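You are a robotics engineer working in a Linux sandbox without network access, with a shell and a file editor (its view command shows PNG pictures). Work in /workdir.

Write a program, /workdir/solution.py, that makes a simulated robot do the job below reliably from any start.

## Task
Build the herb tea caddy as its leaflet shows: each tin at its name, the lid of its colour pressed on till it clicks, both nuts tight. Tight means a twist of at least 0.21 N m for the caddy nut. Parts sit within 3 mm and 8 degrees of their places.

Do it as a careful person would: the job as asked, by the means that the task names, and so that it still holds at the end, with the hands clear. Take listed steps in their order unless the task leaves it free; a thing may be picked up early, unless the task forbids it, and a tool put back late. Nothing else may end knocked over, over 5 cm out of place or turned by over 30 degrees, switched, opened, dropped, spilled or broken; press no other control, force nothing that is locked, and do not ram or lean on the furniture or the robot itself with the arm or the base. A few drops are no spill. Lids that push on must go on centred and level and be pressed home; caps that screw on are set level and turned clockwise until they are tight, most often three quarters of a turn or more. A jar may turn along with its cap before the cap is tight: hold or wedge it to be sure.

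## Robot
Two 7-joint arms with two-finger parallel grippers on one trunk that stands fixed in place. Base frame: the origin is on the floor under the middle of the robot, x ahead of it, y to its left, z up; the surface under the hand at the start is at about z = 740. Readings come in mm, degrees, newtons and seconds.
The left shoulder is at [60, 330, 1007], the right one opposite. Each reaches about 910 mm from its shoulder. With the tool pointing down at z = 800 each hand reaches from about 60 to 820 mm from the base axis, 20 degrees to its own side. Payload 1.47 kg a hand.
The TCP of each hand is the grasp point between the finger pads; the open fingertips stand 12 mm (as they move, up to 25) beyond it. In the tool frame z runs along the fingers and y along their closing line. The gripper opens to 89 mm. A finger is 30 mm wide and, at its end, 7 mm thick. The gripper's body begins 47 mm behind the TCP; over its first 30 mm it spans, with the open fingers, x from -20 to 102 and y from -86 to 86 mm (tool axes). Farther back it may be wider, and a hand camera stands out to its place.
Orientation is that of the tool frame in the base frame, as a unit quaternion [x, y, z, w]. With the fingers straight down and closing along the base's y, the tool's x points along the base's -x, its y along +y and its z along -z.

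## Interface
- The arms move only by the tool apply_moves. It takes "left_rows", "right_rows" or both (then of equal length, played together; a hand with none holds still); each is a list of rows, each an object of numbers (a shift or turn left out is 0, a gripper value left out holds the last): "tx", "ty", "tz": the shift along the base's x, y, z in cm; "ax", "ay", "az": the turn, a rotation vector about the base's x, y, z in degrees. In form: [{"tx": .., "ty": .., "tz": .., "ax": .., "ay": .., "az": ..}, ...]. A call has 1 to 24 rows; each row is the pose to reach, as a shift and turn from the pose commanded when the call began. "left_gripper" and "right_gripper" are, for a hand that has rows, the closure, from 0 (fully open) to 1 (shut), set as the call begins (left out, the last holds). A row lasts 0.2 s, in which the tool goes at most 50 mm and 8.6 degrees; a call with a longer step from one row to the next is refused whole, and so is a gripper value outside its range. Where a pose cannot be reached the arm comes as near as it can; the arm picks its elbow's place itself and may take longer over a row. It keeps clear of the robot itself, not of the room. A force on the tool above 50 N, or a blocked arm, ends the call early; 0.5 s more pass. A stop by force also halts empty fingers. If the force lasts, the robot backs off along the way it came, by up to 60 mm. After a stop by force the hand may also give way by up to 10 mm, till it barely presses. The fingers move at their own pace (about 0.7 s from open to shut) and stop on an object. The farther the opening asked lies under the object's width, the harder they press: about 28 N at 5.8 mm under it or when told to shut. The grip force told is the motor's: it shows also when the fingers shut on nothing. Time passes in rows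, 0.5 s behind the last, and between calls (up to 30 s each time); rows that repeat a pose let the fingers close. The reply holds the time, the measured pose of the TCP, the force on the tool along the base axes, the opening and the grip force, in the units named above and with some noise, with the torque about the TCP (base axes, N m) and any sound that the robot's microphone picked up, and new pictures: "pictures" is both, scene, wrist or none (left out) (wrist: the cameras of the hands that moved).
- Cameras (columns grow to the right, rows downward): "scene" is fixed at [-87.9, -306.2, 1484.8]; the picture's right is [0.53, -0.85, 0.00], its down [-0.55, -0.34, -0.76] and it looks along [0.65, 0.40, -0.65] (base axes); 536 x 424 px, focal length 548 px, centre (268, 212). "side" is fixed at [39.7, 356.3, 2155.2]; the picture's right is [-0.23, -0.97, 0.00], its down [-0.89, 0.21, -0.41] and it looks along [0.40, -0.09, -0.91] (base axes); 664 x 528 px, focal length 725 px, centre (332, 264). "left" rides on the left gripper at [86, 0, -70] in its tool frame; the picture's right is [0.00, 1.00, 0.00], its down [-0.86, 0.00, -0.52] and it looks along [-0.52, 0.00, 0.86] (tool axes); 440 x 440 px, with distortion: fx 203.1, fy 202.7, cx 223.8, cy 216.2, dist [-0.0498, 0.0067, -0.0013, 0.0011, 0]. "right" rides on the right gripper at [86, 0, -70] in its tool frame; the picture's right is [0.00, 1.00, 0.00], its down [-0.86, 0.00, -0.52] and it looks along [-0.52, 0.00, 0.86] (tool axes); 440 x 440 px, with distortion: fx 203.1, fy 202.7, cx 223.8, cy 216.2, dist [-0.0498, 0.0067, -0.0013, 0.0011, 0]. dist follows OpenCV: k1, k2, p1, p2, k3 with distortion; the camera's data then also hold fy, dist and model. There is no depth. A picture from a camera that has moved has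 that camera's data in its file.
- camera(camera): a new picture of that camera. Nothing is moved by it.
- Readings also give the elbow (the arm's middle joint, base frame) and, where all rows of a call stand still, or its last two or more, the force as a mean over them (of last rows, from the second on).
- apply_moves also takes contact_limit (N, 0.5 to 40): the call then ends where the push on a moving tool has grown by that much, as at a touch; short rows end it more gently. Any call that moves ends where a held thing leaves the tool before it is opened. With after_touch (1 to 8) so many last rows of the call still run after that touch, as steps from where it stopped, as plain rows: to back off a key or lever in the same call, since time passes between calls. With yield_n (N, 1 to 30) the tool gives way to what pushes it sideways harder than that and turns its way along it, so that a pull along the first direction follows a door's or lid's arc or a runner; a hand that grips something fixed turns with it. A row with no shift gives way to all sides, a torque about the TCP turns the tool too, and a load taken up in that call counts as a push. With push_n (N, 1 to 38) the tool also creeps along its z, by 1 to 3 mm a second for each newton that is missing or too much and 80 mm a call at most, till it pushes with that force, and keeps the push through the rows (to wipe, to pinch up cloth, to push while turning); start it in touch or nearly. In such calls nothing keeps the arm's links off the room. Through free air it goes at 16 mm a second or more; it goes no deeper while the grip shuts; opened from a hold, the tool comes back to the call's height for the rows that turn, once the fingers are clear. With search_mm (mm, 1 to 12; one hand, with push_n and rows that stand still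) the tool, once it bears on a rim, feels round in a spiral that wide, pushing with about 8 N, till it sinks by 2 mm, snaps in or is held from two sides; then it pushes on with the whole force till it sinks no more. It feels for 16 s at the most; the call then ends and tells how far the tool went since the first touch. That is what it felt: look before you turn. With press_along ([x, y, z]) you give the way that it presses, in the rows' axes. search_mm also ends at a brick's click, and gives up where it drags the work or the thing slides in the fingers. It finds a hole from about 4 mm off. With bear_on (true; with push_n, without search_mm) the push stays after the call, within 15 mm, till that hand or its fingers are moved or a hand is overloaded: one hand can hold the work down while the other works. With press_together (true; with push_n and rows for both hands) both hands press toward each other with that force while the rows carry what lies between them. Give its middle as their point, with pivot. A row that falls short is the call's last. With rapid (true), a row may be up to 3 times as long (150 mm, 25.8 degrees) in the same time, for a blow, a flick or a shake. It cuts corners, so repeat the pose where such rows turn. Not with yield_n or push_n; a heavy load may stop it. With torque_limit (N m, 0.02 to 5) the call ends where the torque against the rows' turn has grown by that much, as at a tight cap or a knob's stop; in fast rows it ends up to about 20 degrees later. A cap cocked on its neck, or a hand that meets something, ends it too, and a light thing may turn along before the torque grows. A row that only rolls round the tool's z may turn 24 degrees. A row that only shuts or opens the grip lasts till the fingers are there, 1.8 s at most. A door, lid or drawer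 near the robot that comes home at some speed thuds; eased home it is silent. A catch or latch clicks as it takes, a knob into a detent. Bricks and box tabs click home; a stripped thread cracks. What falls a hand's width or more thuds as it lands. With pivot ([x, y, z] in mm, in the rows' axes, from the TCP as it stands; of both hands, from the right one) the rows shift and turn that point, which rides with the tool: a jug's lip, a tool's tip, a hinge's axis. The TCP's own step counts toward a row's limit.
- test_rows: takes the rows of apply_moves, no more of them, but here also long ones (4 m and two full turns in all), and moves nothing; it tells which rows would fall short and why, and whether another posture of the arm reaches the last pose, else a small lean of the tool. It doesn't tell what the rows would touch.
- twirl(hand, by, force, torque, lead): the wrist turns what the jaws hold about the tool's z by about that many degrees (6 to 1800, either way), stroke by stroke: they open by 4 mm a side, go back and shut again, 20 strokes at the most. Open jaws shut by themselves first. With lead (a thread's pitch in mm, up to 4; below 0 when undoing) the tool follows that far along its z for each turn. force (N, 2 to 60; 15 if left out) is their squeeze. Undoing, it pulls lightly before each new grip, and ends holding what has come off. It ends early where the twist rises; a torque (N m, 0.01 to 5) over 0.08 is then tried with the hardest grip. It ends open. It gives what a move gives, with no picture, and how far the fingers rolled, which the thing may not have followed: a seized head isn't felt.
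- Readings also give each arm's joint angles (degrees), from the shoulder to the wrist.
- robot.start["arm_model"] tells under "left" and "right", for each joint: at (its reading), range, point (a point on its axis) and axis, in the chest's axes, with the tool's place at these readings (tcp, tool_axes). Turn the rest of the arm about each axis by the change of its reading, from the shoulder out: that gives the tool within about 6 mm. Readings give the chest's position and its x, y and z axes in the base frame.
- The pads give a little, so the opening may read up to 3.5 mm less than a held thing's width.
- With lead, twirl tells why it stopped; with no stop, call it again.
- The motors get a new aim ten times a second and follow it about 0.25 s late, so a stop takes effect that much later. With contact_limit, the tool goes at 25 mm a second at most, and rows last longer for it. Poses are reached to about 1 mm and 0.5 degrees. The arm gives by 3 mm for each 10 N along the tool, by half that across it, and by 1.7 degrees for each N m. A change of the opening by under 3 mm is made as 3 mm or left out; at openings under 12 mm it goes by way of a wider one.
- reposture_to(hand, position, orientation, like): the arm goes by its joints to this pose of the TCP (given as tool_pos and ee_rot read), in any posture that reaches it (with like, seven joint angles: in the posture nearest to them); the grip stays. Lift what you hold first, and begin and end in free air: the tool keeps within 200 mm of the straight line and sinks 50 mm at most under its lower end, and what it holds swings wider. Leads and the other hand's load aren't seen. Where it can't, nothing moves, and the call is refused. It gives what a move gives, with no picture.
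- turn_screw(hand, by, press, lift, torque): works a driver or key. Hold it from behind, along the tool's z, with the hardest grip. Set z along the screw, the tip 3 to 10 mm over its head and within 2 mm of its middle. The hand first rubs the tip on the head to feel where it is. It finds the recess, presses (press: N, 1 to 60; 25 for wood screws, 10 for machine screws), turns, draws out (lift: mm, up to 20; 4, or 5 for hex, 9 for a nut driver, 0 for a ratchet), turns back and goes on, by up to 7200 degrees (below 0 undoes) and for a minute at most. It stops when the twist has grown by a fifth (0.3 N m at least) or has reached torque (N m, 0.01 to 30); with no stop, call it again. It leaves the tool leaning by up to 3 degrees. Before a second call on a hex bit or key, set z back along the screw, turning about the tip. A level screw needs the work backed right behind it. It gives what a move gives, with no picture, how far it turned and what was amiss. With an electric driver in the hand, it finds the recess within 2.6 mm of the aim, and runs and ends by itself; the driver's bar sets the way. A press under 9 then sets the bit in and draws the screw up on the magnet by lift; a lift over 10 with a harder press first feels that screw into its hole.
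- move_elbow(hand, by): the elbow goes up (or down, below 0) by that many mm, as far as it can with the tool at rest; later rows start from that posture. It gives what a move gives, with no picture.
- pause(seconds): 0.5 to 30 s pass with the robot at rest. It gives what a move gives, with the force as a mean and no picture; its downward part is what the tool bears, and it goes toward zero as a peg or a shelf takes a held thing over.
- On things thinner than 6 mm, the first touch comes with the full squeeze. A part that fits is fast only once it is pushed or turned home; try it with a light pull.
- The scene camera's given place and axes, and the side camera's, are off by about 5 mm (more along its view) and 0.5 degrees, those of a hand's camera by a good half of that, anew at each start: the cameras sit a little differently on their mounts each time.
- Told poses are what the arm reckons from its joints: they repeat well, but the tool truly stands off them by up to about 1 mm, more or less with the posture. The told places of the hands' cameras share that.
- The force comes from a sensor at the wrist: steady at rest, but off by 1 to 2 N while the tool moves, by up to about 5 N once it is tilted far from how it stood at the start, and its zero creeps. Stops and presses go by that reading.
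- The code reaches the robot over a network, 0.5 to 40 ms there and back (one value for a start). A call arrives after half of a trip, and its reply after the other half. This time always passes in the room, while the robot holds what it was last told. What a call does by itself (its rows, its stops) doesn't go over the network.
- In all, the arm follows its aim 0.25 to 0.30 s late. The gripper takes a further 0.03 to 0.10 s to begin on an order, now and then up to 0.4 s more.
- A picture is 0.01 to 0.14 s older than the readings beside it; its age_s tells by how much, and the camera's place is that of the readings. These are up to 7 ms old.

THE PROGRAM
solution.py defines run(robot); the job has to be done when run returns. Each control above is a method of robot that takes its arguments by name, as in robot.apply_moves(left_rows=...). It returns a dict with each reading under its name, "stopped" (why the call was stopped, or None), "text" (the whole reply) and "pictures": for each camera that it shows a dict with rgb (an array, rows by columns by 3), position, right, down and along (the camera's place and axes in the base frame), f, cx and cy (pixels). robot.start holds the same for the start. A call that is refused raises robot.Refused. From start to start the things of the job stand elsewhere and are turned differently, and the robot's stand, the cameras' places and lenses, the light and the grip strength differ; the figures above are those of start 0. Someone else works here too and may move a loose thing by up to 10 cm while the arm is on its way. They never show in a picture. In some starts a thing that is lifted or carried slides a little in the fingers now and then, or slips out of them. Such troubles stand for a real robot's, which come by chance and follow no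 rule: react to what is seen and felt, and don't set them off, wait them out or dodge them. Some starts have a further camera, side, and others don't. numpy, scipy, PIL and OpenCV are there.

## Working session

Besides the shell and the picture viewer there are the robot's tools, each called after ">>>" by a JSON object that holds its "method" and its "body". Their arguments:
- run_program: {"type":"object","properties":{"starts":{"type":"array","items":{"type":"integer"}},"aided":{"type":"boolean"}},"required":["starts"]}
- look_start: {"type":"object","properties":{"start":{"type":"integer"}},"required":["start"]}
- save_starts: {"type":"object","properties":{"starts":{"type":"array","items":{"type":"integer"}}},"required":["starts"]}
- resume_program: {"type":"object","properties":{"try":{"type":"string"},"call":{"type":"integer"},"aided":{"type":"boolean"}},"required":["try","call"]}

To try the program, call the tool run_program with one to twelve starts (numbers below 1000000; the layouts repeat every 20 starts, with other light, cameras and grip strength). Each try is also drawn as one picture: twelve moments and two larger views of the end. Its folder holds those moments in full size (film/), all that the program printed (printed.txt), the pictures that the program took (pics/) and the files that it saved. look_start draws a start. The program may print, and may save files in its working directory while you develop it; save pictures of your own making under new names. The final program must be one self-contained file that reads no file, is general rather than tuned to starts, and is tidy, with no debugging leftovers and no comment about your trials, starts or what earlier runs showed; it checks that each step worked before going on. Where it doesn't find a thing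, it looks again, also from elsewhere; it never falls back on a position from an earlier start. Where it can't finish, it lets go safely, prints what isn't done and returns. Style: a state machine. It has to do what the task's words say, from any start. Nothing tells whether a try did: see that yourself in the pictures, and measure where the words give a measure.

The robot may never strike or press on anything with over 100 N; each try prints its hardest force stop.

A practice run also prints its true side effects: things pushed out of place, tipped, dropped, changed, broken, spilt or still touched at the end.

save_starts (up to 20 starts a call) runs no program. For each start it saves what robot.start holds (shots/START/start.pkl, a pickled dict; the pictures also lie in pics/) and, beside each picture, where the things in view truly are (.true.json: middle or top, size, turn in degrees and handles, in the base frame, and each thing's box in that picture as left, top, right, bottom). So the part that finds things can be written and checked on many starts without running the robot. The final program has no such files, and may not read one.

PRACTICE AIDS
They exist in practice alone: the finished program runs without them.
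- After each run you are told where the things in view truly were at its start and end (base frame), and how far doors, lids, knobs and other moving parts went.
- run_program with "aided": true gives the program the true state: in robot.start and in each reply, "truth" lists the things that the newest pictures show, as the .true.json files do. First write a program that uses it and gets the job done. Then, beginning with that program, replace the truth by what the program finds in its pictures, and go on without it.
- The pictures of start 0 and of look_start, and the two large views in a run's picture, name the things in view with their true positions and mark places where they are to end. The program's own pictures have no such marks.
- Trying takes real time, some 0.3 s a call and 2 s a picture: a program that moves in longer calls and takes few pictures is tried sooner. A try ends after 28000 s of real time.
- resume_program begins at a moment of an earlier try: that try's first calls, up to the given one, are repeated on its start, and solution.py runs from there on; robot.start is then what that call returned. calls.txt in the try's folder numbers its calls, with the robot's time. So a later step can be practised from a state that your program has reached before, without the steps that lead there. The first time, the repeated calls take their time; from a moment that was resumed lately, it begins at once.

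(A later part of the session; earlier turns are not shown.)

>>> {"method": "run_program", "body": {"starts": [13,2,10,6,12,0,11,9], "aided": true}}

```text
start 13: the program ran to its end; ended at 143 s after 64 calls; force stops 0; side effects: none; picture: runs/048_start13/film.png
truly, at the start (base frame, mm): herb caddy box middle [635.0, 193.0, 774.0], turned 12.0 degrees; long divider middle [585.0, 519.0, 767.0], turned -88.0 degrees; cross divider middle [663.0, 593.0, 767.0], turned -88.0 degrees; cross divider middle [668.0, 449.0, 767.0], turned -88.0 degrees; chamomile tin middle [785.0, -194.0, 779.0], turned 102.0 degrees; mint tin middle [767.0, -75.0, 779.0], turned 26.0 degrees; horchata tin middle [760.0, 12.0, 779.0], turned 142.0 degrees; aniseed tin middle [673.0, -182.0, 779.0], turned -90.0 degrees; guayusa tin middle [673.0, -100.0, 779.0], turned -90.0 degrees; verbena tin middle [673.0, -18.0, 779.0], turned -90.0 degrees; caddy handle middle [781.0, 591.0, 786.0], turned -49.0 degrees; yellow tin lid middle [548.0, -208.0, 756.0], turned 46.0 degrees; green tin lid middle [515.0, -100.0, 756.0], turned -90.0 degrees; pink tin lid middle [515.0, -18.0, 756.0], turned -90.0 degrees; blue tin lid middle [631.0, -260.0, 747.0], turned 178.0 degrees; purple tin lid middle [593.0, -100.0, 756.0], turned -90.0 degrees
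truly, at the end (base frame, mm): herb caddy box middle [628.0, 194.0, 774.0], turned 13.0 degrees; long divider middle [585.0, 519.0, 767.0], turned -88.0 degrees; cross divider middle [663.0, 593.0, 767.0], turned -88.0 degrees; cross divider middle [668.0, 449.0, 767.0], turned -88.0 degrees; chamomile tin middle [785.0, -194.0, 779.0], turned 102.0 degrees; mint tin middle [767.0, -75.0, 779.0], turned 26.0 degrees; horchata tin middle [760.0, 12.0, 779.0], turned 142.0 degrees; aniseed tin middle [673.0, -182.0, 779.0], turned -90.0 degrees; guayusa tin middle [673.0, -100.0, 779.0], turned -90.0 degrees; verbena tin middle [673.0, -18.0, 779.0], turned -90.0 degrees; caddy handle middle [628.0, 194.0, 831.0], turned 13.0 degrees; yellow tin lid middle [548.0, -208.0, 756.0], turned 46.0 degrees; green tin lid middle [515.0, -100.0, 756.0], turned -90.0 degrees; pink tin lid middle [515.0, -18.0, 756.0], turned -90.0 degrees; blue tin lid middle [631.0, -260.0, 747.0], turned 178.0 degrees; purple tin lid middle [593.0, -100.0, 756.0], turned -90.0 degrees
                                                                                                                                                                                                                                                                                                                                                                                                                                                                                                                                                                                                                                                                                                                                                                                                                                                                                                                                                                                                                                                                                                                                                                                                                                                                                                                                                                        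                                                                                                                                                                                                                                                                                                                                                                                                                                                                                                                                                                                                                                                                                                                                                                                                                                                                                                                                                                   
J [ 43.   59.6  29.4 161.8  21.5 115.2 110.2] rss 368 MB
SUMMARY calls 64 pics 20 clock 143 cpu 81 searches 0; skipped None; miss None; not done []; troubles ['handle/locate: apply_moves was refused: row 1 steps farther than a row can; nothing m']

start 2: the program ran to its end; ended at 145 s after 65 calls; force stops 0; side effects: none; picture: runs/048_start2/film.png
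truly, at the start (base frame, mm): herb caddy box middle [630.0, 116.0, 774.0], turned 15.0 degrees; long divider middle [590.0, 410.0, 767.0], turned -90.0 degrees; cross divider middle [670.0, 482.0, 767.0], turned -90.0 degrees; cross divider middle [670.0, 338.0, 767.0], turned -90.0 degrees; chamomile tin middle [779.0, -295.0, 779.0], turned 134.0 degrees; mint tin middle [816.0, -189.0, 774.0], turned -44.0 degrees; horchata tin middle [755.0, -118.0, 779.0], turned -90.0 degrees; aniseed tin middle [693.0, -305.0, 779.0], turned 36.0 degrees; guayusa tin middle [682.0, -225.0, 779.0], turned -144.0 degrees; verbena tin middle [673.0, -118.0, 779.0], turned -90.0 degrees; caddy handle middle [789.0, 494.0, 781.0], turned -48.0 degrees; yellow tin lid middle [468.0, -331.0, 752.0], turned 1.0 degrees; green tin lid middle [515.0, -200.0, 756.0], turned -90.0 degrees; pink tin lid middle [515.0, -118.0, 756.0], turned -90.0 degrees; blue tin lid middle [582.0, -336.0, 754.0], turned 85.0 degrees; purple tin lid middle [593.0, -200.0, 756.0], turned -90.0 degrees
truly, at the end (base frame, mm): herb caddy box middle [624.0, 115.0, 774.0], turned 21.0 degrees; long divider middle [590.0, 410.0, 767.0], turned -90.0 degrees; cross divider middle [670.0, 482.0, 767.0], turned -90.0 degrees; cross divider middle [670.0, 338.0, 767.0], turned -90.0 degrees; chamomile tin middle [779.0, -295.0, 779.0], turned 134.0 degrees; mint tin middle [816.0, -189.0, 774.0], turned -44.0 degrees; horchata tin middle [755.0, -118.0, 779.0], turned -90.0 degrees; aniseed tin middle [693.0, -305.0, 779.0], turned 36.0 degrees; guayusa tin middle [682.0, -225.0, 779.0], turned -144.0 degrees; verbena tin middle [673.0, -118.0, 779.0], turned -90.0 degrees; caddy handle middle [625.0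, 115.0, 831.0], turned 21.0 degrees; yellow tin lid middle [468.0, -331.0, 752.0], turned 1.0 degrees; green tin lid middle [515.0, -200.0, 756.0], turned -90.0 degrees; pink tin lid middle [515.0, -118.0, 756.0], turned -90.0 degrees; blue tin lid middle [582.0, -336.0, 754.0], turned 85.0 degrees; purple tin lid middle [593.0, -200.0, 756.0], turned -90.0 degrees
                                                                                                                                                                                                                                                                                                                                                                                                                                                                                                                                                                                                                                                                                                                                                                                                                                                                                                                                                                                                                                                                                                                                                                                                                                                                                                                                                                                                                                                                                                                                                                                                                                                                                                                                                                                                                                                                                                                                                                                                                                                                                                               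                                                                                                                                                                                                                            
J [ 38.1  59.8  36.9 162.1  21.8 113.5 109.1] rss 368 MB
SUMMARY calls 65 pics 20 clock 145 cpu 78 searches 0; skipped None; miss None; not done []; troubles ['handle/locate: apply_moves was refused: row 1 steps farther than a row can; nothing m']

start 10: the program ran to its end; ended at 133 s after 57 calls; force stops 0; side effects: none; picture: runs/048_start10/film.png
truly, at the start (base frame, mm): herb caddy box middle [630.0, 233.0, 774.0], turned -27.0 degrees; long divider middle [596.0, 572.0, 767.0], turned -89.0 degrees; cross divider middle [675.0, 645.0, 767.0], turned -89.0 degrees; cross divider middle [677.0, 501.0, 767.0], turned -89.0 degrees; chamomile tin middle [776.0, -143.0, 779.0], turned -13.0 degrees; mint tin middle [736.0, -57.0, 779.0], turned 173.0 degrees; horchata tin middle [755.0, 32.0, 779.0], turned -90.0 degrees; aniseed tin middle [673.0, -132.0, 779.0], turned -90.0 degrees; guayusa tin middle [659.0, -43.0, 779.0], turned 167.0 degrees; verbena tin middle [687.0, 44.0, 779.0], turned 116.0 degrees; caddy handle middle [770.0, 646.0, 786.0], turned 114.0 degrees; yellow tin lid middle [499.0, -165.0, 756.0], turned 156.0 degrees; green tin lid middle [515.0, -50.0, 756.0], turned -90.0 degrees; pink tin lid middle [515.0, 32.0, 756.0], turned -90.0 degrees; blue tin lid middle [570.0, -211.0, 747.0], turned 178.0 degrees; purple tin lid middle [593.0, -50.0, 756.0], turned -90.0 degrees
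truly, at the end (base frame, mm): herb caddy box middle [630.0, 233.0, 774.0], turned -27.0 degrees; long divider middle [596.0, 572.0, 767.0], turned -89.0 degrees; cross divider middle [675.0, 645.0, 767.0], turned -89.0 degrees; cross divider middle [677.0, 501.0, 767.0], turned -89.0 degrees; chamomile tin middle [776.0, -143.0, 779.0], turned -13.0 degrees; mint tin middle [736.0, -57.0, 779.0], turned 173.0 degrees; horchata tin middle [755.0, 32.0, 779.0], turned -90.0 degrees; aniseed tin middle [673.0, -132.0, 779.0], turned -90.0 degrees; guayusa tin middle [659.0, -43.0, 779.0], turned 167.0 degrees; verbena tin middle [687.0, 44.0, 779.0], turned 116.0 degrees; caddy handle middle [631.0, 232.0, 831.0], turned -27.0 degrees; yellow tin lid middle [499.0, -165.0, 756.0], turned 156.0 degrees; green tin lid middle [515.0, -50.0, 756.0], turned -90.0 degrees; pink tin lid middle [515.0, 32.0, 756.0], turned -90.0 degrees; blue tin lid middle [570.0, -211.0, 747.0], turned 178.0 degrees; purple tin lid middle [593.0, -50.0, 756.0], turned -90.0 degrees
                                                                                                                                                                                                                                                                                                                                                                                                                                                                                                                                                                                                                                                                                                                                                                                                                                                                                                                                                                                                                                                                                                                                                                                                                                                                                                                                                                         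                                                                                                                                                                                                                                                                                                                                                                                                                                                                                                                                                                                                                                                                                                                                                                                                                                                                                                                                                                  
J [ 41.4  58.2  35.6 161.1  25.2 113.8 117.8] rss 368 MB
SUMMARY calls 57 pics 18 clock 133 cpu 81 searches 0; skipped None; miss None; not done []; troubles ['handle/locate: apply_moves was refused: row 1 steps farther than a row can; nothing m']

start 6: the program ran to its end; ended at 128 s after 55 calls; force stops 0; side effects: none; picture: runs/048_start6/film.png
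truly, at the start (base frame, mm): herb caddy box middle [612.0, 166.0, 774.0], turned -15.0 degrees; long divider middle [590.0, 510.0, 767.0], turned -90.0 degrees; cross divider middle [670.0, 582.0, 767.0], turned -90.0 degrees; cross divider middle [670.0, 438.0, 767.0], turned -90.0 degrees; chamomile tin middle [830.0, -181.0, 770.0], turned -95.0 degrees; mint tin middle [834.0, -60.0, 770.0], turned 107.0 degrees; horchata tin middle [755.0, -18.0, 779.0], turned -90.0 degrees; aniseed tin middle [667.0, -270.0, 763.0], turned -179.0 degrees; guayusa tin middle [663.0, -111.0, 779.0], turned -135.0 degrees; verbena tin middle [685.0, -3.0, 779.0], turned 96.0 degrees; caddy handle middle [755.0, 587.0, 786.0], turned -70.0 degrees; yellow tin lid middle [515.0, -182.0, 756.0], turned -90.0 degrees; green tin lid middle [515.0, -100.0, 756.0], turned -90.0 degrees; pink tin lid middle [515.0, -18.0, 756.0], turned -90.0 degrees; blue tin lid middle [593.0, -182.0, 756.0], turned -90.0 degrees; purple tin lid middle [593.0, -100.0, 756.0], turned -90.0 degrees
truly, at the end (base frame, mm): herb caddy box middle [612.0, 166.0, 774.0], turned -15.0 degrees; long divider middle [590.0, 510.0, 767.0], turned -90.0 degrees; cross divider middle [670.0, 582.0, 767.0], turned -90.0 degrees; cross divider middle [670.0, 438.0, 767.0], turned -90.0 degrees; chamomile tin middle [830.0, -181.0, 770.0], turned -95.0 degrees; mint tin middle [834.0, -60.0, 770.0], turned 107.0 degrees; horchata tin middle [755.0, -18.0, 779.0], turned -90.0 degrees; aniseed tin middle [667.0, -270.0, 763.0], turned -179.0 degrees; guayusa tin middle [663.0, -111.0, 779.0], turned -135.0 degrees; verbena tin middle [685.0, -3.0, 779.0], turned 96.0 degrees; caddy handle middle [613.0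, 166.0, 831.0], turned -15.0 degrees; yellow tin lid middle [515.0, -182.0, 756.0], turned -90.0 degrees; green tin lid middle [515.0, -100.0, 756.0], turned -90.0 degrees; pink tin lid middle [515.0, -18.0, 756.0], turned -90.0 degrees; blue tin lid middle [593.0, -182.0, 756.0], turned -90.0 degrees; purple tin lid middle [593.0, -100.0, 756.0], turned -90.0 degrees
                                                                                                                                                                                                                                                                                                                                                                                                                                                                                                                                                                                                                                                                                                                                                                                                                                                                                                                                                                                                                                                                                                                                                                                                                                                                                                                                                                                                                                                                                                                                                                                                                                                                                                                                                                                                                                                                                                                                                                                                                                                                                                            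                                                                                                                                                                                                                               
J [ 51.3  52.7  34.  161.4  29.8 115.3 112. ] rss 405 MB
SUMMARY calls 55 pics 18 clock 128 cpu 88 searches 0; skipped None; miss None; not done []; troubles ['handle/locate: apply_moves was refused: row 1 steps farther than a row can; nothing m']

start 12: the program ran to its end; ended at 143 s after 64 calls; force stops 0; side effects: none; picture: runs/048_start12/film.png
truly, at the start (base frame, mm): herb caddy box middle [635.0, 218.0, 774.0], turned 153.0 degrees; long divider middle [584.0, 515.0, 767.0], turned -92.0 degrees; cross divider middle [666.0, 584.0, 767.0], turned -92.0 degrees; cross divider middle [661.0, 440.0, 767.0], turned -92.0 degrees; chamomile tin middle [824.0, -181.0, 770.0], turned 65.0 degrees; mint tin middle [819.0, -102.0, 773.0], turned -126.0 degrees; horchata tin middle [743.0, -12.0, 779.0], turned -85.0 degrees; aniseed tin middle [676.0, -183.0, 779.0], turned -85.0 degrees; guayusa tin middle [669.0, -101.0, 779.0], turned -85.0 degrees; verbena tin middle [661.0, -19.0, 779.0], turned -85.0 degrees; caddy handle middle [751.0, 551.0, 790.0], turned -97.0 degrees; yellow tin lid middle [529.0, -239.0, 756.0], turned 100.0 degrees; green tin lid middle [511.0, -115.0, 756.0], turned -85.0 degrees; pink tin lid middle [516.0, -3.0, 756.0], turned -160.0 degrees; blue tin lid middle [596.0, -190.0, 756.0], turned -85.0 degrees; purple tin lid middle [589.0, -108.0, 756.0], turned -85.0 degrees
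truly, at the end (base frame, mm): herb caddy box middle [627.0, 220.0, 774.0], turned 152.0 degrees; long divider middle [584.0, 515.0, 767.0], turned -92.0 degrees; cross divider middle [666.0, 584.0, 767.0], turned -92.0 degrees; cross divider middle [661.0, 440.0, 767.0], turned -92.0 degrees; chamomile tin middle [824.0, -181.0, 770.0], turned 65.0 degrees; mint tin middle [819.0, -102.0, 773.0], turned -126.0 degrees; horchata tin middle [743.0, -12.0, 779.0], turned -85.0 degrees; aniseed tin middle [676.0, -183.0, 779.0], turned -85.0 degrees; guayusa tin middle [669.0, -101.0, 779.0], turned -85.0 degrees; verbena tin middle [661.0, -19.0, 779.0], turned -85.0 degrees; caddy handle middle [628.0, 220.0, 831.0], turned 152.0 degrees; yellow tin lid middle [529.0, -239.0, 756.0], turned 100.0 degrees; green tin lid middle [511.0, -115.0, 756.0], turned -85.0 degrees; pink tin lid middle [516.0, -3.0, 756.0], turned -160.0 degrees; blue tin lid middle [596.0, -190.0, 756.0], turned -85.0 degrees; purple tin lid middle [589.0, -108.0, 756.0], turned -85.0 degrees
                                                                                                                                                                                                                                                                                                                                                                                                                                                                                                                                                                                                                                                                                                                                                                                                                                                                                                                                                                                                                                                                                                                                                                                                                                                                                                                                                                  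                                                                                                                                                                                                                                                                                                                                                                                                                                                                                                                                                                                                                                                                                                                                                                                                                                                                                                                                                                         
J [ 26.   60.3  24.7 162.2  15.3 114.4 112.1] rss 368 MB
SUMMARY calls 64 pics 20 clock 143 cpu 82 searches 0; skipped None; miss None; not done []; troubles ['handle/locate: apply_moves was refused: row 1 steps farther than a row can; nothing m']

start 0: the program ran to its end; ended at 123 s after 55 calls; force stops 0; side effects: none; picture: runs/048_start0/film.png
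truly, at the start (base frame, mm): herb caddy box middle [554.0, 237.0, 774.0], turned 18.0 degrees; long divider middle [547.0, 523.0, 767.0], turned -89.0 degrees; cross divider middle [626.0, 596.0, 767.0], turned -89.0 degrees; cross divider middle [628.0, 452.0, 767.0], turned -89.0 degrees; chamomile tin middle [705.0, -182.0, 779.0], turned -90.0 degrees; mint tin middle [769.0, -91.0, 774.0], turned 3.0 degrees; horchata tin middle [695.0, -31.0, 779.0], turned 87.0 degrees; aniseed tin middle [620.0, -254.0, 770.0], turned -97.0 degrees; guayusa tin middle [623.0, -100.0, 779.0], turned -90.0 degrees; verbena tin middle [608.0, 13.0, 779.0], turned 14.0 degrees; caddy handle middle [751.0, 571.0, 786.0], turned -114.0 degrees; yellow tin lid middle [471.0, -243.0, 753.0], turned -107.0 degrees; green tin lid middle [465.0, -100.0, 756.0], turned -90.0 degrees; pink tin lid middle [465.0, -18.0, 756.0], turned -90.0 degrees; blue tin lid middle [543.0, -182.0, 756.0], turned -90.0 degrees; purple tin lid middle [543.0, -100.0, 756.0], turned -90.0 degrees
truly, at the end (base frame, mm): herb caddy box middle [554.0, 237.0, 774.0], turned 18.0 degrees; long divider middle [547.0, 523.0, 767.0], turned -89.0 degrees; cross divider middle [626.0, 596.0, 767.0], turned -89.0 degrees; cross divider middle [628.0, 452.0, 767.0], turned -89.0 degrees; chamomile tin middle [705.0, -182.0, 779.0], turned -90.0 degrees; mint tin middle [769.0, -91.0, 774.0], turned 3.0 degrees; horchata tin middle [695.0, -31.0, 779.0], turned 87.0 degrees; aniseed tin middle [620.0, -254.0, 770.0], turned -97.0 degrees; guayusa tin middle [623.0, -100.0, 779.0], turned -90.0 degrees; verbena tin middle [608.0, 13.0, 779.0], turned 14.0 degrees; caddy handle middle [555.0, 237.0, 831.0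], turned -162.0 degrees; yellow tin lid middle [471.0, -243.0, 753.0], turned -107.0 degrees; green tin lid middle [465.0, -100.0, 756.0], turned -90.0 degrees; pink tin lid middle [465.0, -18.0, 756.0], turned -90.0 degrees; blue tin lid middle [543.0, -182.0, 756.0], turned -90.0 degrees; purple tin lid middle [543.0, -100.0, 756.0], turned -90.0 degrees
                                                                                                                                                                                                                                                                                                                                                                                                                                                                                                                                                                                                                                                                                                                                                                                                                                                                                                                                                                                                                                                                                                                                                                                                                                                                                                                                                                                                                                                                                                                                                                                                                                                                                                                                                                                                                                                                                                                                                                                                                                                                                                                        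                                                                                                                                                                                                                   
J [ 43.6  57.2  36.2 161.6  25.7 114.7 122.5] rss 368 MB
SUMMARY calls 55 pics 18 clock 123 cpu 79 searches 0; skipped None; miss None; not done []; troubles ['handle/locate: apply_moves was refused: row 1 steps farther than a row can; nothing m']

start 11: the program ran to its end; ended at 128 s after 55 calls; force stops 0; side effects: none; picture: runs/048_start11/film.png
truly, at the start (base frame, mm): herb caddy box middle [609.0, 261.0, 774.0], turned -167.0 degrees; long divider middle [582.0, 571.0, 767.0], turned -92.0 degrees; cross divider middle [664.0, 640.0, 767.0], turned -92.0 degrees; cross divider middle [659.0, 496.0, 767.0], turned -92.0 degrees; chamomile tin middle [793.0, -147.0, 779.0], turned 19.0 degrees; mint tin middle [787.0, -31.0, 779.0], turned -61.0 degrees; horchata tin middle [743.0, 40.0, 779.0], turned 14.0 degrees; aniseed tin middle [679.0, -241.0, 763.0], turned 179.0 degrees; guayusa tin middle [676.0, -52.0, 779.0], turned -89.0 degrees; verbena tin middle [675.0, 30.0, 779.0], turned -89.0 degrees; caddy handle middle [725.0, 590.0, 790.0], turned -99.0 degrees; yellow tin lid middle [520.0, -192.0, 754.0], turned 177.0 degrees; green tin lid middle [518.0, -55.0, 756.0], turned -89.0 degrees; pink tin lid middle [517.0, 27.0, 756.0], turned -89.0 degrees; blue tin lid middle [596.0, -182.0, 756.0], turned -104.0 degrees; purple tin lid middle [596.0, -53.0, 756.0], turned -89.0 degrees
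truly, at the end (base frame, mm): herb caddy box middle [609.0, 261.0, 774.0], turned -167.0 degrees; long divider middle [582.0, 571.0, 767.0], turned -92.0 degrees; cross divider middle [664.0, 640.0, 767.0], turned -92.0 degrees; cross divider middle [659.0, 496.0, 767.0], turned -92.0 degrees; chamomile tin middle [793.0, -147.0, 779.0], turned 19.0 degrees; mint tin middle [787.0, -31.0, 779.0], turned -61.0 degrees; horchata tin middle [743.0, 40.0, 779.0], turned 14.0 degrees; aniseed tin middle [679.0, -241.0, 763.0], turned 179.0 degrees; guayusa tin middle [676.0, -52.0, 779.0], turned -89.0 degrees; verbena tin middle [675.0, 30.0, 779.0], turned -89.0 degrees; caddy handle middle [609.0, 262.0, 831.0], turned -167.0 degrees; yellow tin lid middle [520.0, -192.0, 754.0], turned 177.0 degrees; green tin lid middle [518.0, -55.0, 756.0], turned -89.0 degrees; pink tin lid middle [517.0, 27.0, 756.0], turned -89.0 degrees; blue tin lid middle [596.0, -182.0, 756.0], turned -104.0 degrees; purple tin lid middle [596.0, -53.0, 756.0], turned -89.0 degrees
                                                                                                                                                                                                                                                                                                                                                                                                                                                                                                                                                                                                                                                                                                                                                                                                                                                                                                                                                                                                                                                                                                                                                                                                                                                                                                                                                                        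                                                                                                                                                                                                                                                                                                                                                                                                                                                                                                                                                                                                                                                                                                                                                                                                                                                                                                                                                                   
J [ 43.5  56.7  28.5 161.4  22.5 115.7 114.9] rss 403 MB
SUMMARY calls 55 pics 18 clock 128 cpu 83 searches 0; skipped None; miss None; not done []; troubles ['handle/locate: apply_moves was refused: row 1 steps farther than a row can; nothing m']

start 9: the program ran to its end; ended at 146 s after 64 calls; force stops 0; side effects: none; picture: runs/048_start9/film.png
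truly, at the start (base frame, mm): herb caddy box middle [624.0, 82.0, 774.0], turned -23.0 degrees; long divider middle [590.0, 410.0, 767.0], turned -90.0 degrees; cross divider middle [670.0, 482.0, 767.0], turned -90.0 degrees; cross divider middle [670.0, 338.0, 767.0], turned -90.0 degrees; chamomile tin middle [758.0, -288.0, 779.0], turned -88.0 degrees; mint tin middle [785.0, -213.0, 779.0], turned -2.0 degrees; horchata tin middle [752.0, -124.0, 779.0], turned -88.0 degrees; aniseed tin middle [676.0, -291.0, 779.0], turned -88.0 degrees; guayusa tin middle [673.0, -209.0, 779.0], turned -88.0 degrees; verbena tin middle [669.0, -100.0, 779.0], turned -116.0 degrees; caddy handle middle [768.0, 356.0, 786.0], turned -97.0 degrees; yellow tin lid middle [542.0, -277.0, 756.0], turned 3.0 degrees; green tin lid middle [515.0, -215.0, 756.0], turned -88.0 degrees; pink tin lid middle [512.0, -133.0, 756.0], turned -88.0 degrees; blue tin lid middle [645.0, -394.0, 747.0], turned -70.0 degrees; purple tin lid middle [593.0, -212.0, 756.0], turned -88.0 degrees
truly, at the end (base frame, mm): herb caddy box middle [586.0, 98.0, 774.0], turned -23.0 degrees; long divider middle [590.0, 410.0, 767.0], turned -90.0 degrees; cross divider middle [670.0, 482.0, 767.0], turned -90.0 degrees; cross divider middle [670.0, 338.0, 767.0], turned -90.0 degrees; chamomile tin middle [758.0, -288.0, 779.0], turned -88.0 degrees; mint tin middle [785.0, -213.0, 779.0], turned -2.0 degrees; horchata tin middle [752.0, -124.0, 779.0], turned -88.0 degrees; aniseed tin middle [676.0, -291.0, 779.0], turned -88.0 degrees; guayusa tin middle [673.0, -209.0, 779.0], turned -88.0 degrees; verbena tin middle [669.0, -100.0, 779.0], turned -116.0 degrees; caddy handle middle [587.0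, 98.0, 831.0], turned 157.0 degrees; yellow tin lid middle [542.0, -277.0, 756.0], turned 3.0 degrees; green tin lid middle [515.0, -215.0, 756.0], turned -88.0 degrees; pink tin lid middle [512.0, -133.0, 756.0], turned -88.0 degrees; blue tin lid middle [645.0, -394.0, 747.0], turned -70.0 degrees; purple tin lid middle [593.0, -212.0, 756.0], turned -88.0 degrees
                                                                                                                                                                                                                                                                                                                                                                                                                                                                                                                                                                                                                                                                                                                                                                                                                                                                                                                                                                                                                                                                                                                                                                                                                                                                                                                                                                                                                                                                                                                                                                                                                                                                                                                                                                                                                                                                                                                                                                                                                                                                                                              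                                                                                                                                                                                                                             
J [ 37.7  50.7  31.1 162.2  18.7 113.3 109.3] rss 368 MB
SUMMARY calls 64 pics 20 clock 146 cpu 79 searches 0; skipped None; miss None; not done []; troubles ['handle/locate: apply_moves was refused: row 1 steps farther than a row can; nothing m']
```

```bash
cd /workdir; grep -a -B7 -A2 "TROUBLE" runs/048_start13/printed.txt | cut -c1-260; grep -a -B5 "TROUBLE" runs/048_start0/printed.txt | cut -c1-200
```

```text
      #41 l n7  -> [742.6 219.9 871.9|12.1/0.2] F[-0.2, 0.1, 0.1] T0.00 g59.5/0 
      #42 l n5 {'left_gripper': 0.0} -> [626.3 193.4 914.5|7.5/0.1] F[0.3, 0.3, -0.1] T-0.01 g88.7/0 
    refit box v16(1) ok e0.91 c0.89 d[ 0.6  0.1 -0. ] r[-0. -0. -0.] -> [627.6 193.6 789.7|12.7/0.0]
        true box d[-0.4 -0.4  0.7] yaw-0.3
  CHOOSE: handle  (call 43, pic 16, clock 106, cpu 80)
  LOCATE: handle  (call 43, pic 16, clock 106, cpu 80)
      #44 l n22 {'left_gripper': 1.0} -> [518.6 418.2 1407.6|11.6/28.3] F[1.0, -1.1, -0.3] T0.09 g0.0/23 left hand out of reach, approached as far as the arm can: row 15 (row 15: the arm is stretched; short by 25.0 mm and 1.0 degrees)
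  !!TROUBLE apply_moves was refused: row 1 steps farther than a row can; nothing moved
handle: apply_moves was refused: row 1 steps farther than a row can; nothing moved
  RECOVER: handle  (call 45, pic 16, clock 110, cpu 80)
    find mat e0.85 c0.65 [591.5 522.8 748.7|0.9/0.2] 1s
    find mat e0.65 c0.65 [585.2 -97.9 750.5|-0.0/0.5] 2s
  CHOOSE: long divider  (call 34, pic 14, clock 58, cpu 78)
  LOCATE: handle  (call 34, pic 14, clock 58, cpu 78)
      #35 l n22 {'left_gripper': 1.0} -> [485.5 445.4 1424.0|-38.5/28.9] F[0.1, -0.5, -0.1] T0.00 g0.0/23 left hand out of reach, approached as far as the arm can: row 15 (row 15: the arm is stretched
  !!TROUBLE apply_moves was refused: row 1 steps farther than a row can; nothing moved
```

```bash
cd /workdir; ls; wc -l src/*.py; cat build.py; cat dev/shim.py
```

```text
build.py
cal0.pkl
dev
geo.py
lg
mont.py
pics
runs
sh.py
shots
solution.py
src
start0
truth.pkl
v
   122 src/p1_base.py
   305 src/p2_shapes.py
   443 src/p3_vision.py
   205 src/p4_motion.py
   574 src/p5_plan.py
   659 src/p6_job.py
  2308 total
import os,sys,glob,re
src=''.join(open(f).read() for f in sorted(glob.glob('/workdir/src/p[0-9]_*.py')))
if len(sys.argv)>1 and sys.argv[1]=='final':
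    open('/workdir/solution.py','w').write(src)
else:
    states=re.findall(r'\n    def (\w+)\(self\):',src[src.index('-- states\n'):])
    stop=sys.argv[1] if len(sys.argv)>1 else None
    open('/workdir/solution.py','w').write(src+f'\nSTOP_AFTER={stop!r}\nSTATES={states!r}\nORACLE={int(os.environ.get("ORACLE",0))}\nOVER={float(os.environ.get("OVER",0))}\nEXTRA={int(os.environ.get("EXTRA",0))}\nDROP={os.environ.get("DROP","")!r}\nONLY={os.environ.get("ONLY","")!r}\n'+open('/workdir/dev/shim.py').read())
compile(open('/workdir/solution.py').read(),'s','exec'); print(len(src.split('\n')),'lines')


# ================= development shim =================
import pickle, time, traceback
np.set_printoptions(suppress=True, precision=1, linewidth=200)
DEV = dict(calls=0, pics=0, log=[], job=None, t0=time.process_time())
def ps(P, tool=False):
    return '[%.1f %.1f %.1f|%.1f/%.1f]' % (*P.p, heading(P.x), 180 - angle(P.z, UP) if tool else angle(P.z, UP))
_ask = Link.ask
def ask(self, control, **a):
    DEV['calls'] += 1
    r = _ask(self, control, **a)
    if control == 'camera':
        DEV['pics'] += 1; DEV['truth'] = r.get('truth')
        if DEV['pics'] == 1: print('TRUTH', str(DEV['truth'])[:300], list(r))
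        return r
    if 'left_tool_pos' in r:
        n = a.get('hand') or ('left' if 'left_rows' in a else 'right')
        extra = [l for l in r['text'].split('\n') if not l.startswith(('clock', 'left_', 'right_', 'chest', 'left j', 'right j'))]
        extra = '|'.join(extra).replace("the force on the tool changed by as much as was asked; the commanded pose now lies on the row's line, as far along as the tool got", 'TOUCH')
        P = Pose(r[n + '_tool_pos'], Rotation.from_quat(r[n + '_ee_rot']).as_matrix())
        J = np.array(r[n + '_joint angles']); DEV['J'] = np.maximum(DEV.get('J', 0), np.abs(J))
        if np.abs(J[[0, 2, 4, 6]]).max() > 160 or control == 'reposture_to': extra += ' J%s' % J.round()
        opts = {k: (round(v, 2) if isinstance(v, float) else v) for k, v in a.items() if not k.endswith('_rows') and k != 'press_along'}
        print('      #%d %s n%d %s -> %s F%s T%.2f g%.1f/%.0f %s' % (DEV['calls'], n[0], len(a.get(n + '_rows', ())), opts or '', ps(P, True), r[n + '_force'], r[n + '_wrist_torque'][2], r[n + '_finger_gap'], r[n + '_finger_force'], extra[:260]))
    return r
Link.ask = ask
_look = Arm.look
def look(self):
    v = _look(self); v.index = DEV['pics']; v.gap = self.gap; v.truth = DEV['truth']
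    DEV['log'].append(dict(kind='view', index=v.index, call=DEV['calls'], arm=self.name, tool=(v.tool.p, v.tool.R), gap=self.gap, truth=DEV['truth'], held=self.held and (self.held.name, self.hold.p, self.hold.R), state=DEV.get('states', [0])[-1], rgb=cv2.imencode('.png', v.rgb)[1]))
    return v
Arm.look = look
def snap(tag):
    j = DEV['job']; sc = j.scene
    T = [(t.name, t.pose.p, t.pose.R) for t in (sc.box, sc.leaflet, *sc.parts, *sc.mats) if t.pose]
    cams = {a.name: dict(mount=(a.camera.mount.p, a.camera.mount.R), focal=a.camera.focal, centre=a.camera.centre, dist=a.camera.dist, balance=a.camera.balance) for a in (j.left, j.right)}
    DEV['log'].append(dict(kind='snap', tag=tag, pics=DEV['pics'], call=DEV['calls'], things=T, cams=cams, part=j.part.name))
_refit = Scene.refit
def refit(self, thing, views, slack, starts=(), axes=np.eye(3), enough=SURE, least=FOUND):
    before = thing.pose
    DEV['log'].append(dict(kind='refit', name=thing.name, before=(before.p, before.R), views=[v.index for v in views], slack=slack, axes=axes))
    ok = _refit(self, thing, views, slack, starts, axes, enough, least)
    e, c = evidence(thing, views[-1:], self.others(thing))
    print('    refit %s v%d(%d) %s e%.2f c%.2f d%s r%s -> %s' % (thing.name, views[-1].index, len(views), 'ok' if ok else 'FAIL', e, c, (thing.pose.p - before.p) @ axes, rotvec(thing.pose.R @ before.R.T) @ axes, ps(thing.pose)))
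    snap('refit ' + thing.name)
    return oracle(thing, before, ok, views[-1], self.others(thing))
NAMES = {'herb caddy box': 'box', 'chamomile tin': 'yellow tin', 'mint tin': 'green tin', 'horchata tin': 'pink tin', 'aniseed tin': 'blue tin', 'guayusa tin': 'purple tin', 'verbena tin': 'orange tin', 'caddy handle': 'handle'}
def mid(t): return t.pose.p - t.pose.z * t.shape.height / 2
def entries(t):
    if isinstance(t, dict):
        return [t] if 'centre' in t else [e for v in t.values() for e in entries(v)]
    return [e for v in t for e in entries(v)] if isinstance(t, (list, tuple)) else []
def oracle(thing, before, ok, view, others):
    n = thing.name.replace('first ', '').replace('second ', '')
    E = [e for e in entries(DEV.get('truth')) if NAMES.get(e['name'], e['name'].replace('tin lid', 'lid')) == n]
    if not E: return ok
    q = min(E, key=lambda e: norm(e['centre'] - mid(thing))); c = np.array(q['centre'], float)
    if n == 'box':
        DEV['bias'] = (thing.pose.p - c - UP * 15) if ok and norm(thing.pose.p - c - UP * 15) < 4 else DEV.get('bias', 0)
        print('        true box d%s yaw%.1f' % (thing.pose.p - c - UP * 15, wrap(heading(thing.pose.x) - q['yaw'], 180))); return ok
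    d = mid(thing) - c; dt = thing.tilt - q['tilt']
    dy = 0 if thing.shape.round else wrap(heading(thing.pose.x) - q['yaw'], 180)
    bad = not ok or norm(d * LEVEL) > 3.2 or abs(d[2]) > 3 or abs(dt) > 4
    print('        true %s d%s tilt%.0f(%d) yaw%.1f %s' % (n, d, dt, q['tilt'], dy, 'MISS' if bad else ''))
    if OVER or not (ORACLE and bad) or q['tilt'] > 40 or norm(mid(thing.at(before)) - c) > 15: return ok
    DEV.setdefault('miss', []).append('%s/%s' % (n, DEV['states'][-1][0]))
    flat = swing(before.z, UP) @ before.R; flat = flat if thing.shape.round else spin(-wrap(heading(flat[:, 0]) - q['yaw'], 180)) @ flat
    held = DEV['job'].arm.held is thing
    axes = [view.tool.y * s for s in SIGNS] if held else [spin(a)[:, 0] for a in range(0, 360, 15)]
    P = [Pose(c + R[:, 2] * thing.shape.height / 2, R) for R in (rot(a * q['tilt']) @ flat for a in axes)]
    thing.pose = max(P, key=lambda p: merit(thing.at(p), [view], others))
    return True
_grip = Arm.grip
def grip(self, gap):
    state = DEV.get('states', [[0]])[-1][0]
    if EXTRA == 1 and state in ('release', 'set_down') and gap > 0: self.look()
    _grip(self, gap)
    if EXTRA == 1 and state == 'pick' and gap == 0: self.look()
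Arm.grip = grip
Scene.refit = refit
_find = Scene.find
def find(self, thing, views, *a):
    t = time.process_time(); ok = _find(self, thing, views, *a)
    print('    find %s %s' % (thing.name, 'e%.2f c%.2f ' % evidence(thing, views, self.others(thing)) + ps(thing.pose) if ok else 'NONE'), '%.0fs' % (time.process_time() - t))
    return ok
Scene.find = find
_near = Scene.find_near
def find_near(self, part, views, centre):
    DEV['log'].append(dict(kind='near', name=part.name, views=[v.index for v in views], centre=centre, seats=[p.name for p in self.parts if p.seat])); snap('near')
    ok = False if OVER and ORACLE and 'nut' not in part.name and part.name != 'orange lid' else _near(self, part, views, centre)
    n = part.name.replace('first ', '').replace('second ', '')
    E = [e for v in views for e in entries(v.truth) if NAMES.get(e['name'], e['name'].replace('tin lid', 'lid')) == n
         and not any(norm(o.middle - e['centre']) < 5 for o in self.parts if o.pose and o is not part and o.shape.radius == part.shape.radius)]
    if not E: return ok or _near(self, part, views, centre)
    q = min(E, key=lambda e: norm(e['centre'] - centre)); c = np.array(q['centre'], float)
    bad = not ok or norm(mid(part) - c) > 5 or abs(part.tilt - q['tilt']) > 10
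    print('        NEAR true %s at box %s tilt %d yaw %d %s' % (n, self.box.pose.into(c), q['tilt'], q['yaw'], 'NEARMISS' if bad else 'found'))
    if not (bad and OVER): return ok
    DEV.setdefault('miss', []).append(n + '/near')
    others = self.others(part); R = [rot(spin(a)[:, 0] * q['tilt']) for a in range(0, 360, 15)]
    if not part.shape.round:
        R = [spin(q['yaw'] - heading((r @ spin(b))[:, 0]) + h) @ r @ spin(b) for r in R[:1] for b in range(0, 360, 15) for h in (0, 90)]
    T = [part.at(Pose(c + r[:, 2] * part.shape.height / 2, r)) for r in R]
    for t in T: fit([t], views, others, (1, 1, 1, 5, 5, 5), COARSE)
    t = max(T, key=lambda t: merit(t, views, others)); part.pose, part.views = t.pose, list(views)
    print('        oracle', ps(t.pose), 'e%.2f c%.2f' % evidence(t, views, others))
    return True
Scene.find_near = find_near
_flip = Scene.try_flipped
def try_flipped(self, part, views):
    trial, others, before = part.at(part.flipped), self.others(part), part.pose
    fit([trial], views, others, RESTING, COARSE)
    a, b = evidence(part, views, others), evidence(trial, views, others); _flip(self, part, views)
    print('    flip? %s as is e%.2f c%.2f flipped e%.2f c%.2f %s' % (part.name, *a, *b, 'FLIPPED' if part.pose is not before else ''))
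Scene.try_flipped = try_flipped
_plan = Planner.plan
def plan(self, part):
    t = time.process_time(); p = None
    if EXTRA == 2 and part.tilt > 45 and part.handling is TIN and not DEV['job'].visits[part, 'pick']: p = self.relay(part, end_grips(part))
    p = p or _plan(self, part)
    if not p: print('    plan %s NONE' % part.name); return p
    tool = part.pose @ p.grip
    print('    plan %s %s tool %s tw%.0f slack%.0f pitch%.0f gap%.0f spot %s %.1fs' % (part.name, p.arm.name, ps(tool, True), p.arm.twist(tool), p.arm.slack(tool), angle(p.grip.z, -UP), p.gap, p.spot and ps(p.spot), time.process_time() - t))
    return p
Planner.plan = plan
class Stop(BaseException): pass
def wrap_state(name):
    f = getattr(Job, name)
    def g(self):
        print('  %s: %s  (call %d, pic %d, clock %.0f, cpu %.0f)' % (name.upper(), self.part.name, DEV['calls'], DEV['pics'], self.link.reply['clock'], time.process_time() - DEV['t0']))
        DEV.setdefault('states', []).append((name, self.part.name))
        if name == 'choose' and STOP_AFTER and (STOP_AFTER == 'survey' or any(p.done and p.name == STOP_AFTER for p in self.scene.parts)): raise Stop
        try:
            return f(self)
        except (ArithmeticError, AttributeError, TypeError, ValueError, LookupError) as e:
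            print(traceback.format_exc()); DEV.setdefault('troubles', []).append(traceback.format_exc()[-200:]); raise Trouble('BUG')
        except Trouble as e:
            print('  !!TROUBLE', e); DEV.setdefault('troubles', []).append('%s/%s: %s' % (self.part.name, name, str(e)[:70])); raise
        finally:
            snap(name)
    g.__name__ = name
    setattr(Job, name, g)
if DROP:
    _carry = Job.carry
    def carry(self):
        part, arm = self.part, self.arm
        rng = DEV.setdefault('rng', np.random.default_rng(int(abs(self.scene.box.pose.p[1]) * 10 + self.scene.box.pose.p[0] * 1000)))
        if hasattr(part, 'dropped') or not any(w in part.name for w in DROP.split(',')): return _carry(self)
        if OVER:
            box = self.scene.box.pose
            if arm.hold.z[2] > -0.5 or self.plan.spot or arm is not self.left or part is not self.scene.next_part: return _carry(self)
            self.turn = self.planner.setting(arm, part, arm.hold, self.scene.target(part))[1]
            if self.turn is None: return _carry(self)
            part.dropped = True
            if rng.uniform() > OVER: return _carry(self)
            way = [arm.aim] + self.scene.route(arm, self.goal().shifted(UP * part.handling.hover), arm.gap)
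            fine = [(k, a.toward(b, f)) for k, (a, b) in enumerate(itertools.pairwise(way)) for f in (0.33, 0.66, 1)]
            fine = [(k, p) for k, p in fine if (np.abs(box.into(p.p)[:2]) < (125, 85)).all()] or fine[-1:]
            k, p = fine[rng.integers(len(fine))]
            if k: arm.play(way[1:k + 1], free=True)
            p = p.turned(rot(spin(rng.uniform(0, 360))[:, 0] * rng.uniform(0, 12))).shifted(UP * (8 if part.shape.round else 14) + rng.uniform(-10, 10, 3) * LEVEL)
            try: arm.move(arm.aim.shifted(UP * 10)); arm.move(arm.drawn_in(p))
            except Trouble: pass
            print('   DROPPING', part.name, ps(box.inverse() @ part.pose)); DEV.setdefault('troubles', []).append('DROP')
            arm.held = None; arm.grip(min(FULL_GAP, arm.gap + 14)); arm.grip(0); arm.held = part
            raise Trouble('dropped')
        part.dropped = True
        goal = self.plan.spot or self.scene.target(part)
        p = arm.aim.p + (goal.p - arm.aim.p) * LEVEL * max(0, rng.uniform(-0.6, 0.5)) + UP * 28
        p[0] = max(p[0], 540)
        way = arm.leaning(p, 0) + spin(rng.uniform(0, 360))[:, 0] * math.tan(math.radians(rng.uniform(15, 50))) + 0.2 * arm.radial(p)
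        try: arm.move(arm.drawn_in(arm.posed(p, unit(way), arm.twist(arm.aim))))
        except Trouble: pass
        print('   DROPPING', part.name, ps(part.pose)); DEV.setdefault('troubles', []).append('DROP')
        arm.held = None; arm.grip(FULL_GAP); arm.held = part
        raise Trouble('dropped')
    Job.carry = carry
if EXTRA == 3:
    _locate = Job.locate
    def locate(self):
        part = self.part
        if part.name != 'handle' or hasattr(part, 'dropped'): return _locate(self)
        part.dropped = True; self.use(self.left); arm = self.arm
        out = part.pose.y * np.sign(part.pose.y @ arm.radial(part.pose.p))
        way = arm.leaning(part.middle, 45); tool = arm.posed(part.middle, way, 180)
        tool = tool.shifted(part.middle - out * 32 - way * tip_length(0))
        self.travel(tool.shifted(-way * 70), 0); arm.move(tool)
        arm.play([tool.shifted(out * d) for d in range(10, 71, 10)]); arm.withdraw(-way, 80)
        DEV.setdefault('troubles', []).append('TOPPLE')
        raise Lost('toppled')
    Job.locate = locate
if ORACLE or DROP:
    MOST_TROUBLES = 4 if OVER else 5
    _finish = Job.finish
    def finish(self):
        if self.part.done: return _finish(self)
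        DEV.setdefault('skipped', []).append(self.part.name)
        for p in self.scene.parts:
            if p is self.part or p.tin is self.part: p.done, p.seat = True, None
        self.inspected = True
        return self.choose
    Job.finish = finish
for _n in STATES: wrap_state(_n)
_init = Job.__init__
def init(self, robot):
    _init(self, robot); DEV['job'] = self
    if ONLY:
        self.inspected = 'lid' not in ONLY
        for p in self.scene.parts: p.done = not any(w in p.name for w in ONLY.split(','))
Job.__init__ = init
_run = run
def run(robot):
    try:
        _run(robot)
    except Stop:
        pass
    except Exception:
        print(traceback.format_exc()); DEV.setdefault('troubles', []).append(traceback.format_exc()[-400:])
    pickle.dump(DEV['log'], open('log.pkl', 'wb'))
    j = DEV['job']
    for a in (j.left, j.right):
        print('mount', a.name, a.camera.mount.p)
    print(' ' * 2600)
    print('J', DEV.get('J'), 'rss %d MB' % (__import__('resource').getrusage(0).ru_maxrss / 1024))
    print('SUMMARY calls %d pics %d clock %.0f cpu %.0f searches %d; skipped %s; miss %s; not done %s; troubles %s' % (DEV['calls'], DEV['pics'], j.link.reply['clock'], time.process_time() - DEV['t0'], sum(s[0] == 'search' for s in DEV['states']), DEV.get('skipped'), DEV.get('miss'), [p.name for p in j.scene.parts if not p.done][:3], DEV.get('troubles')))
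```

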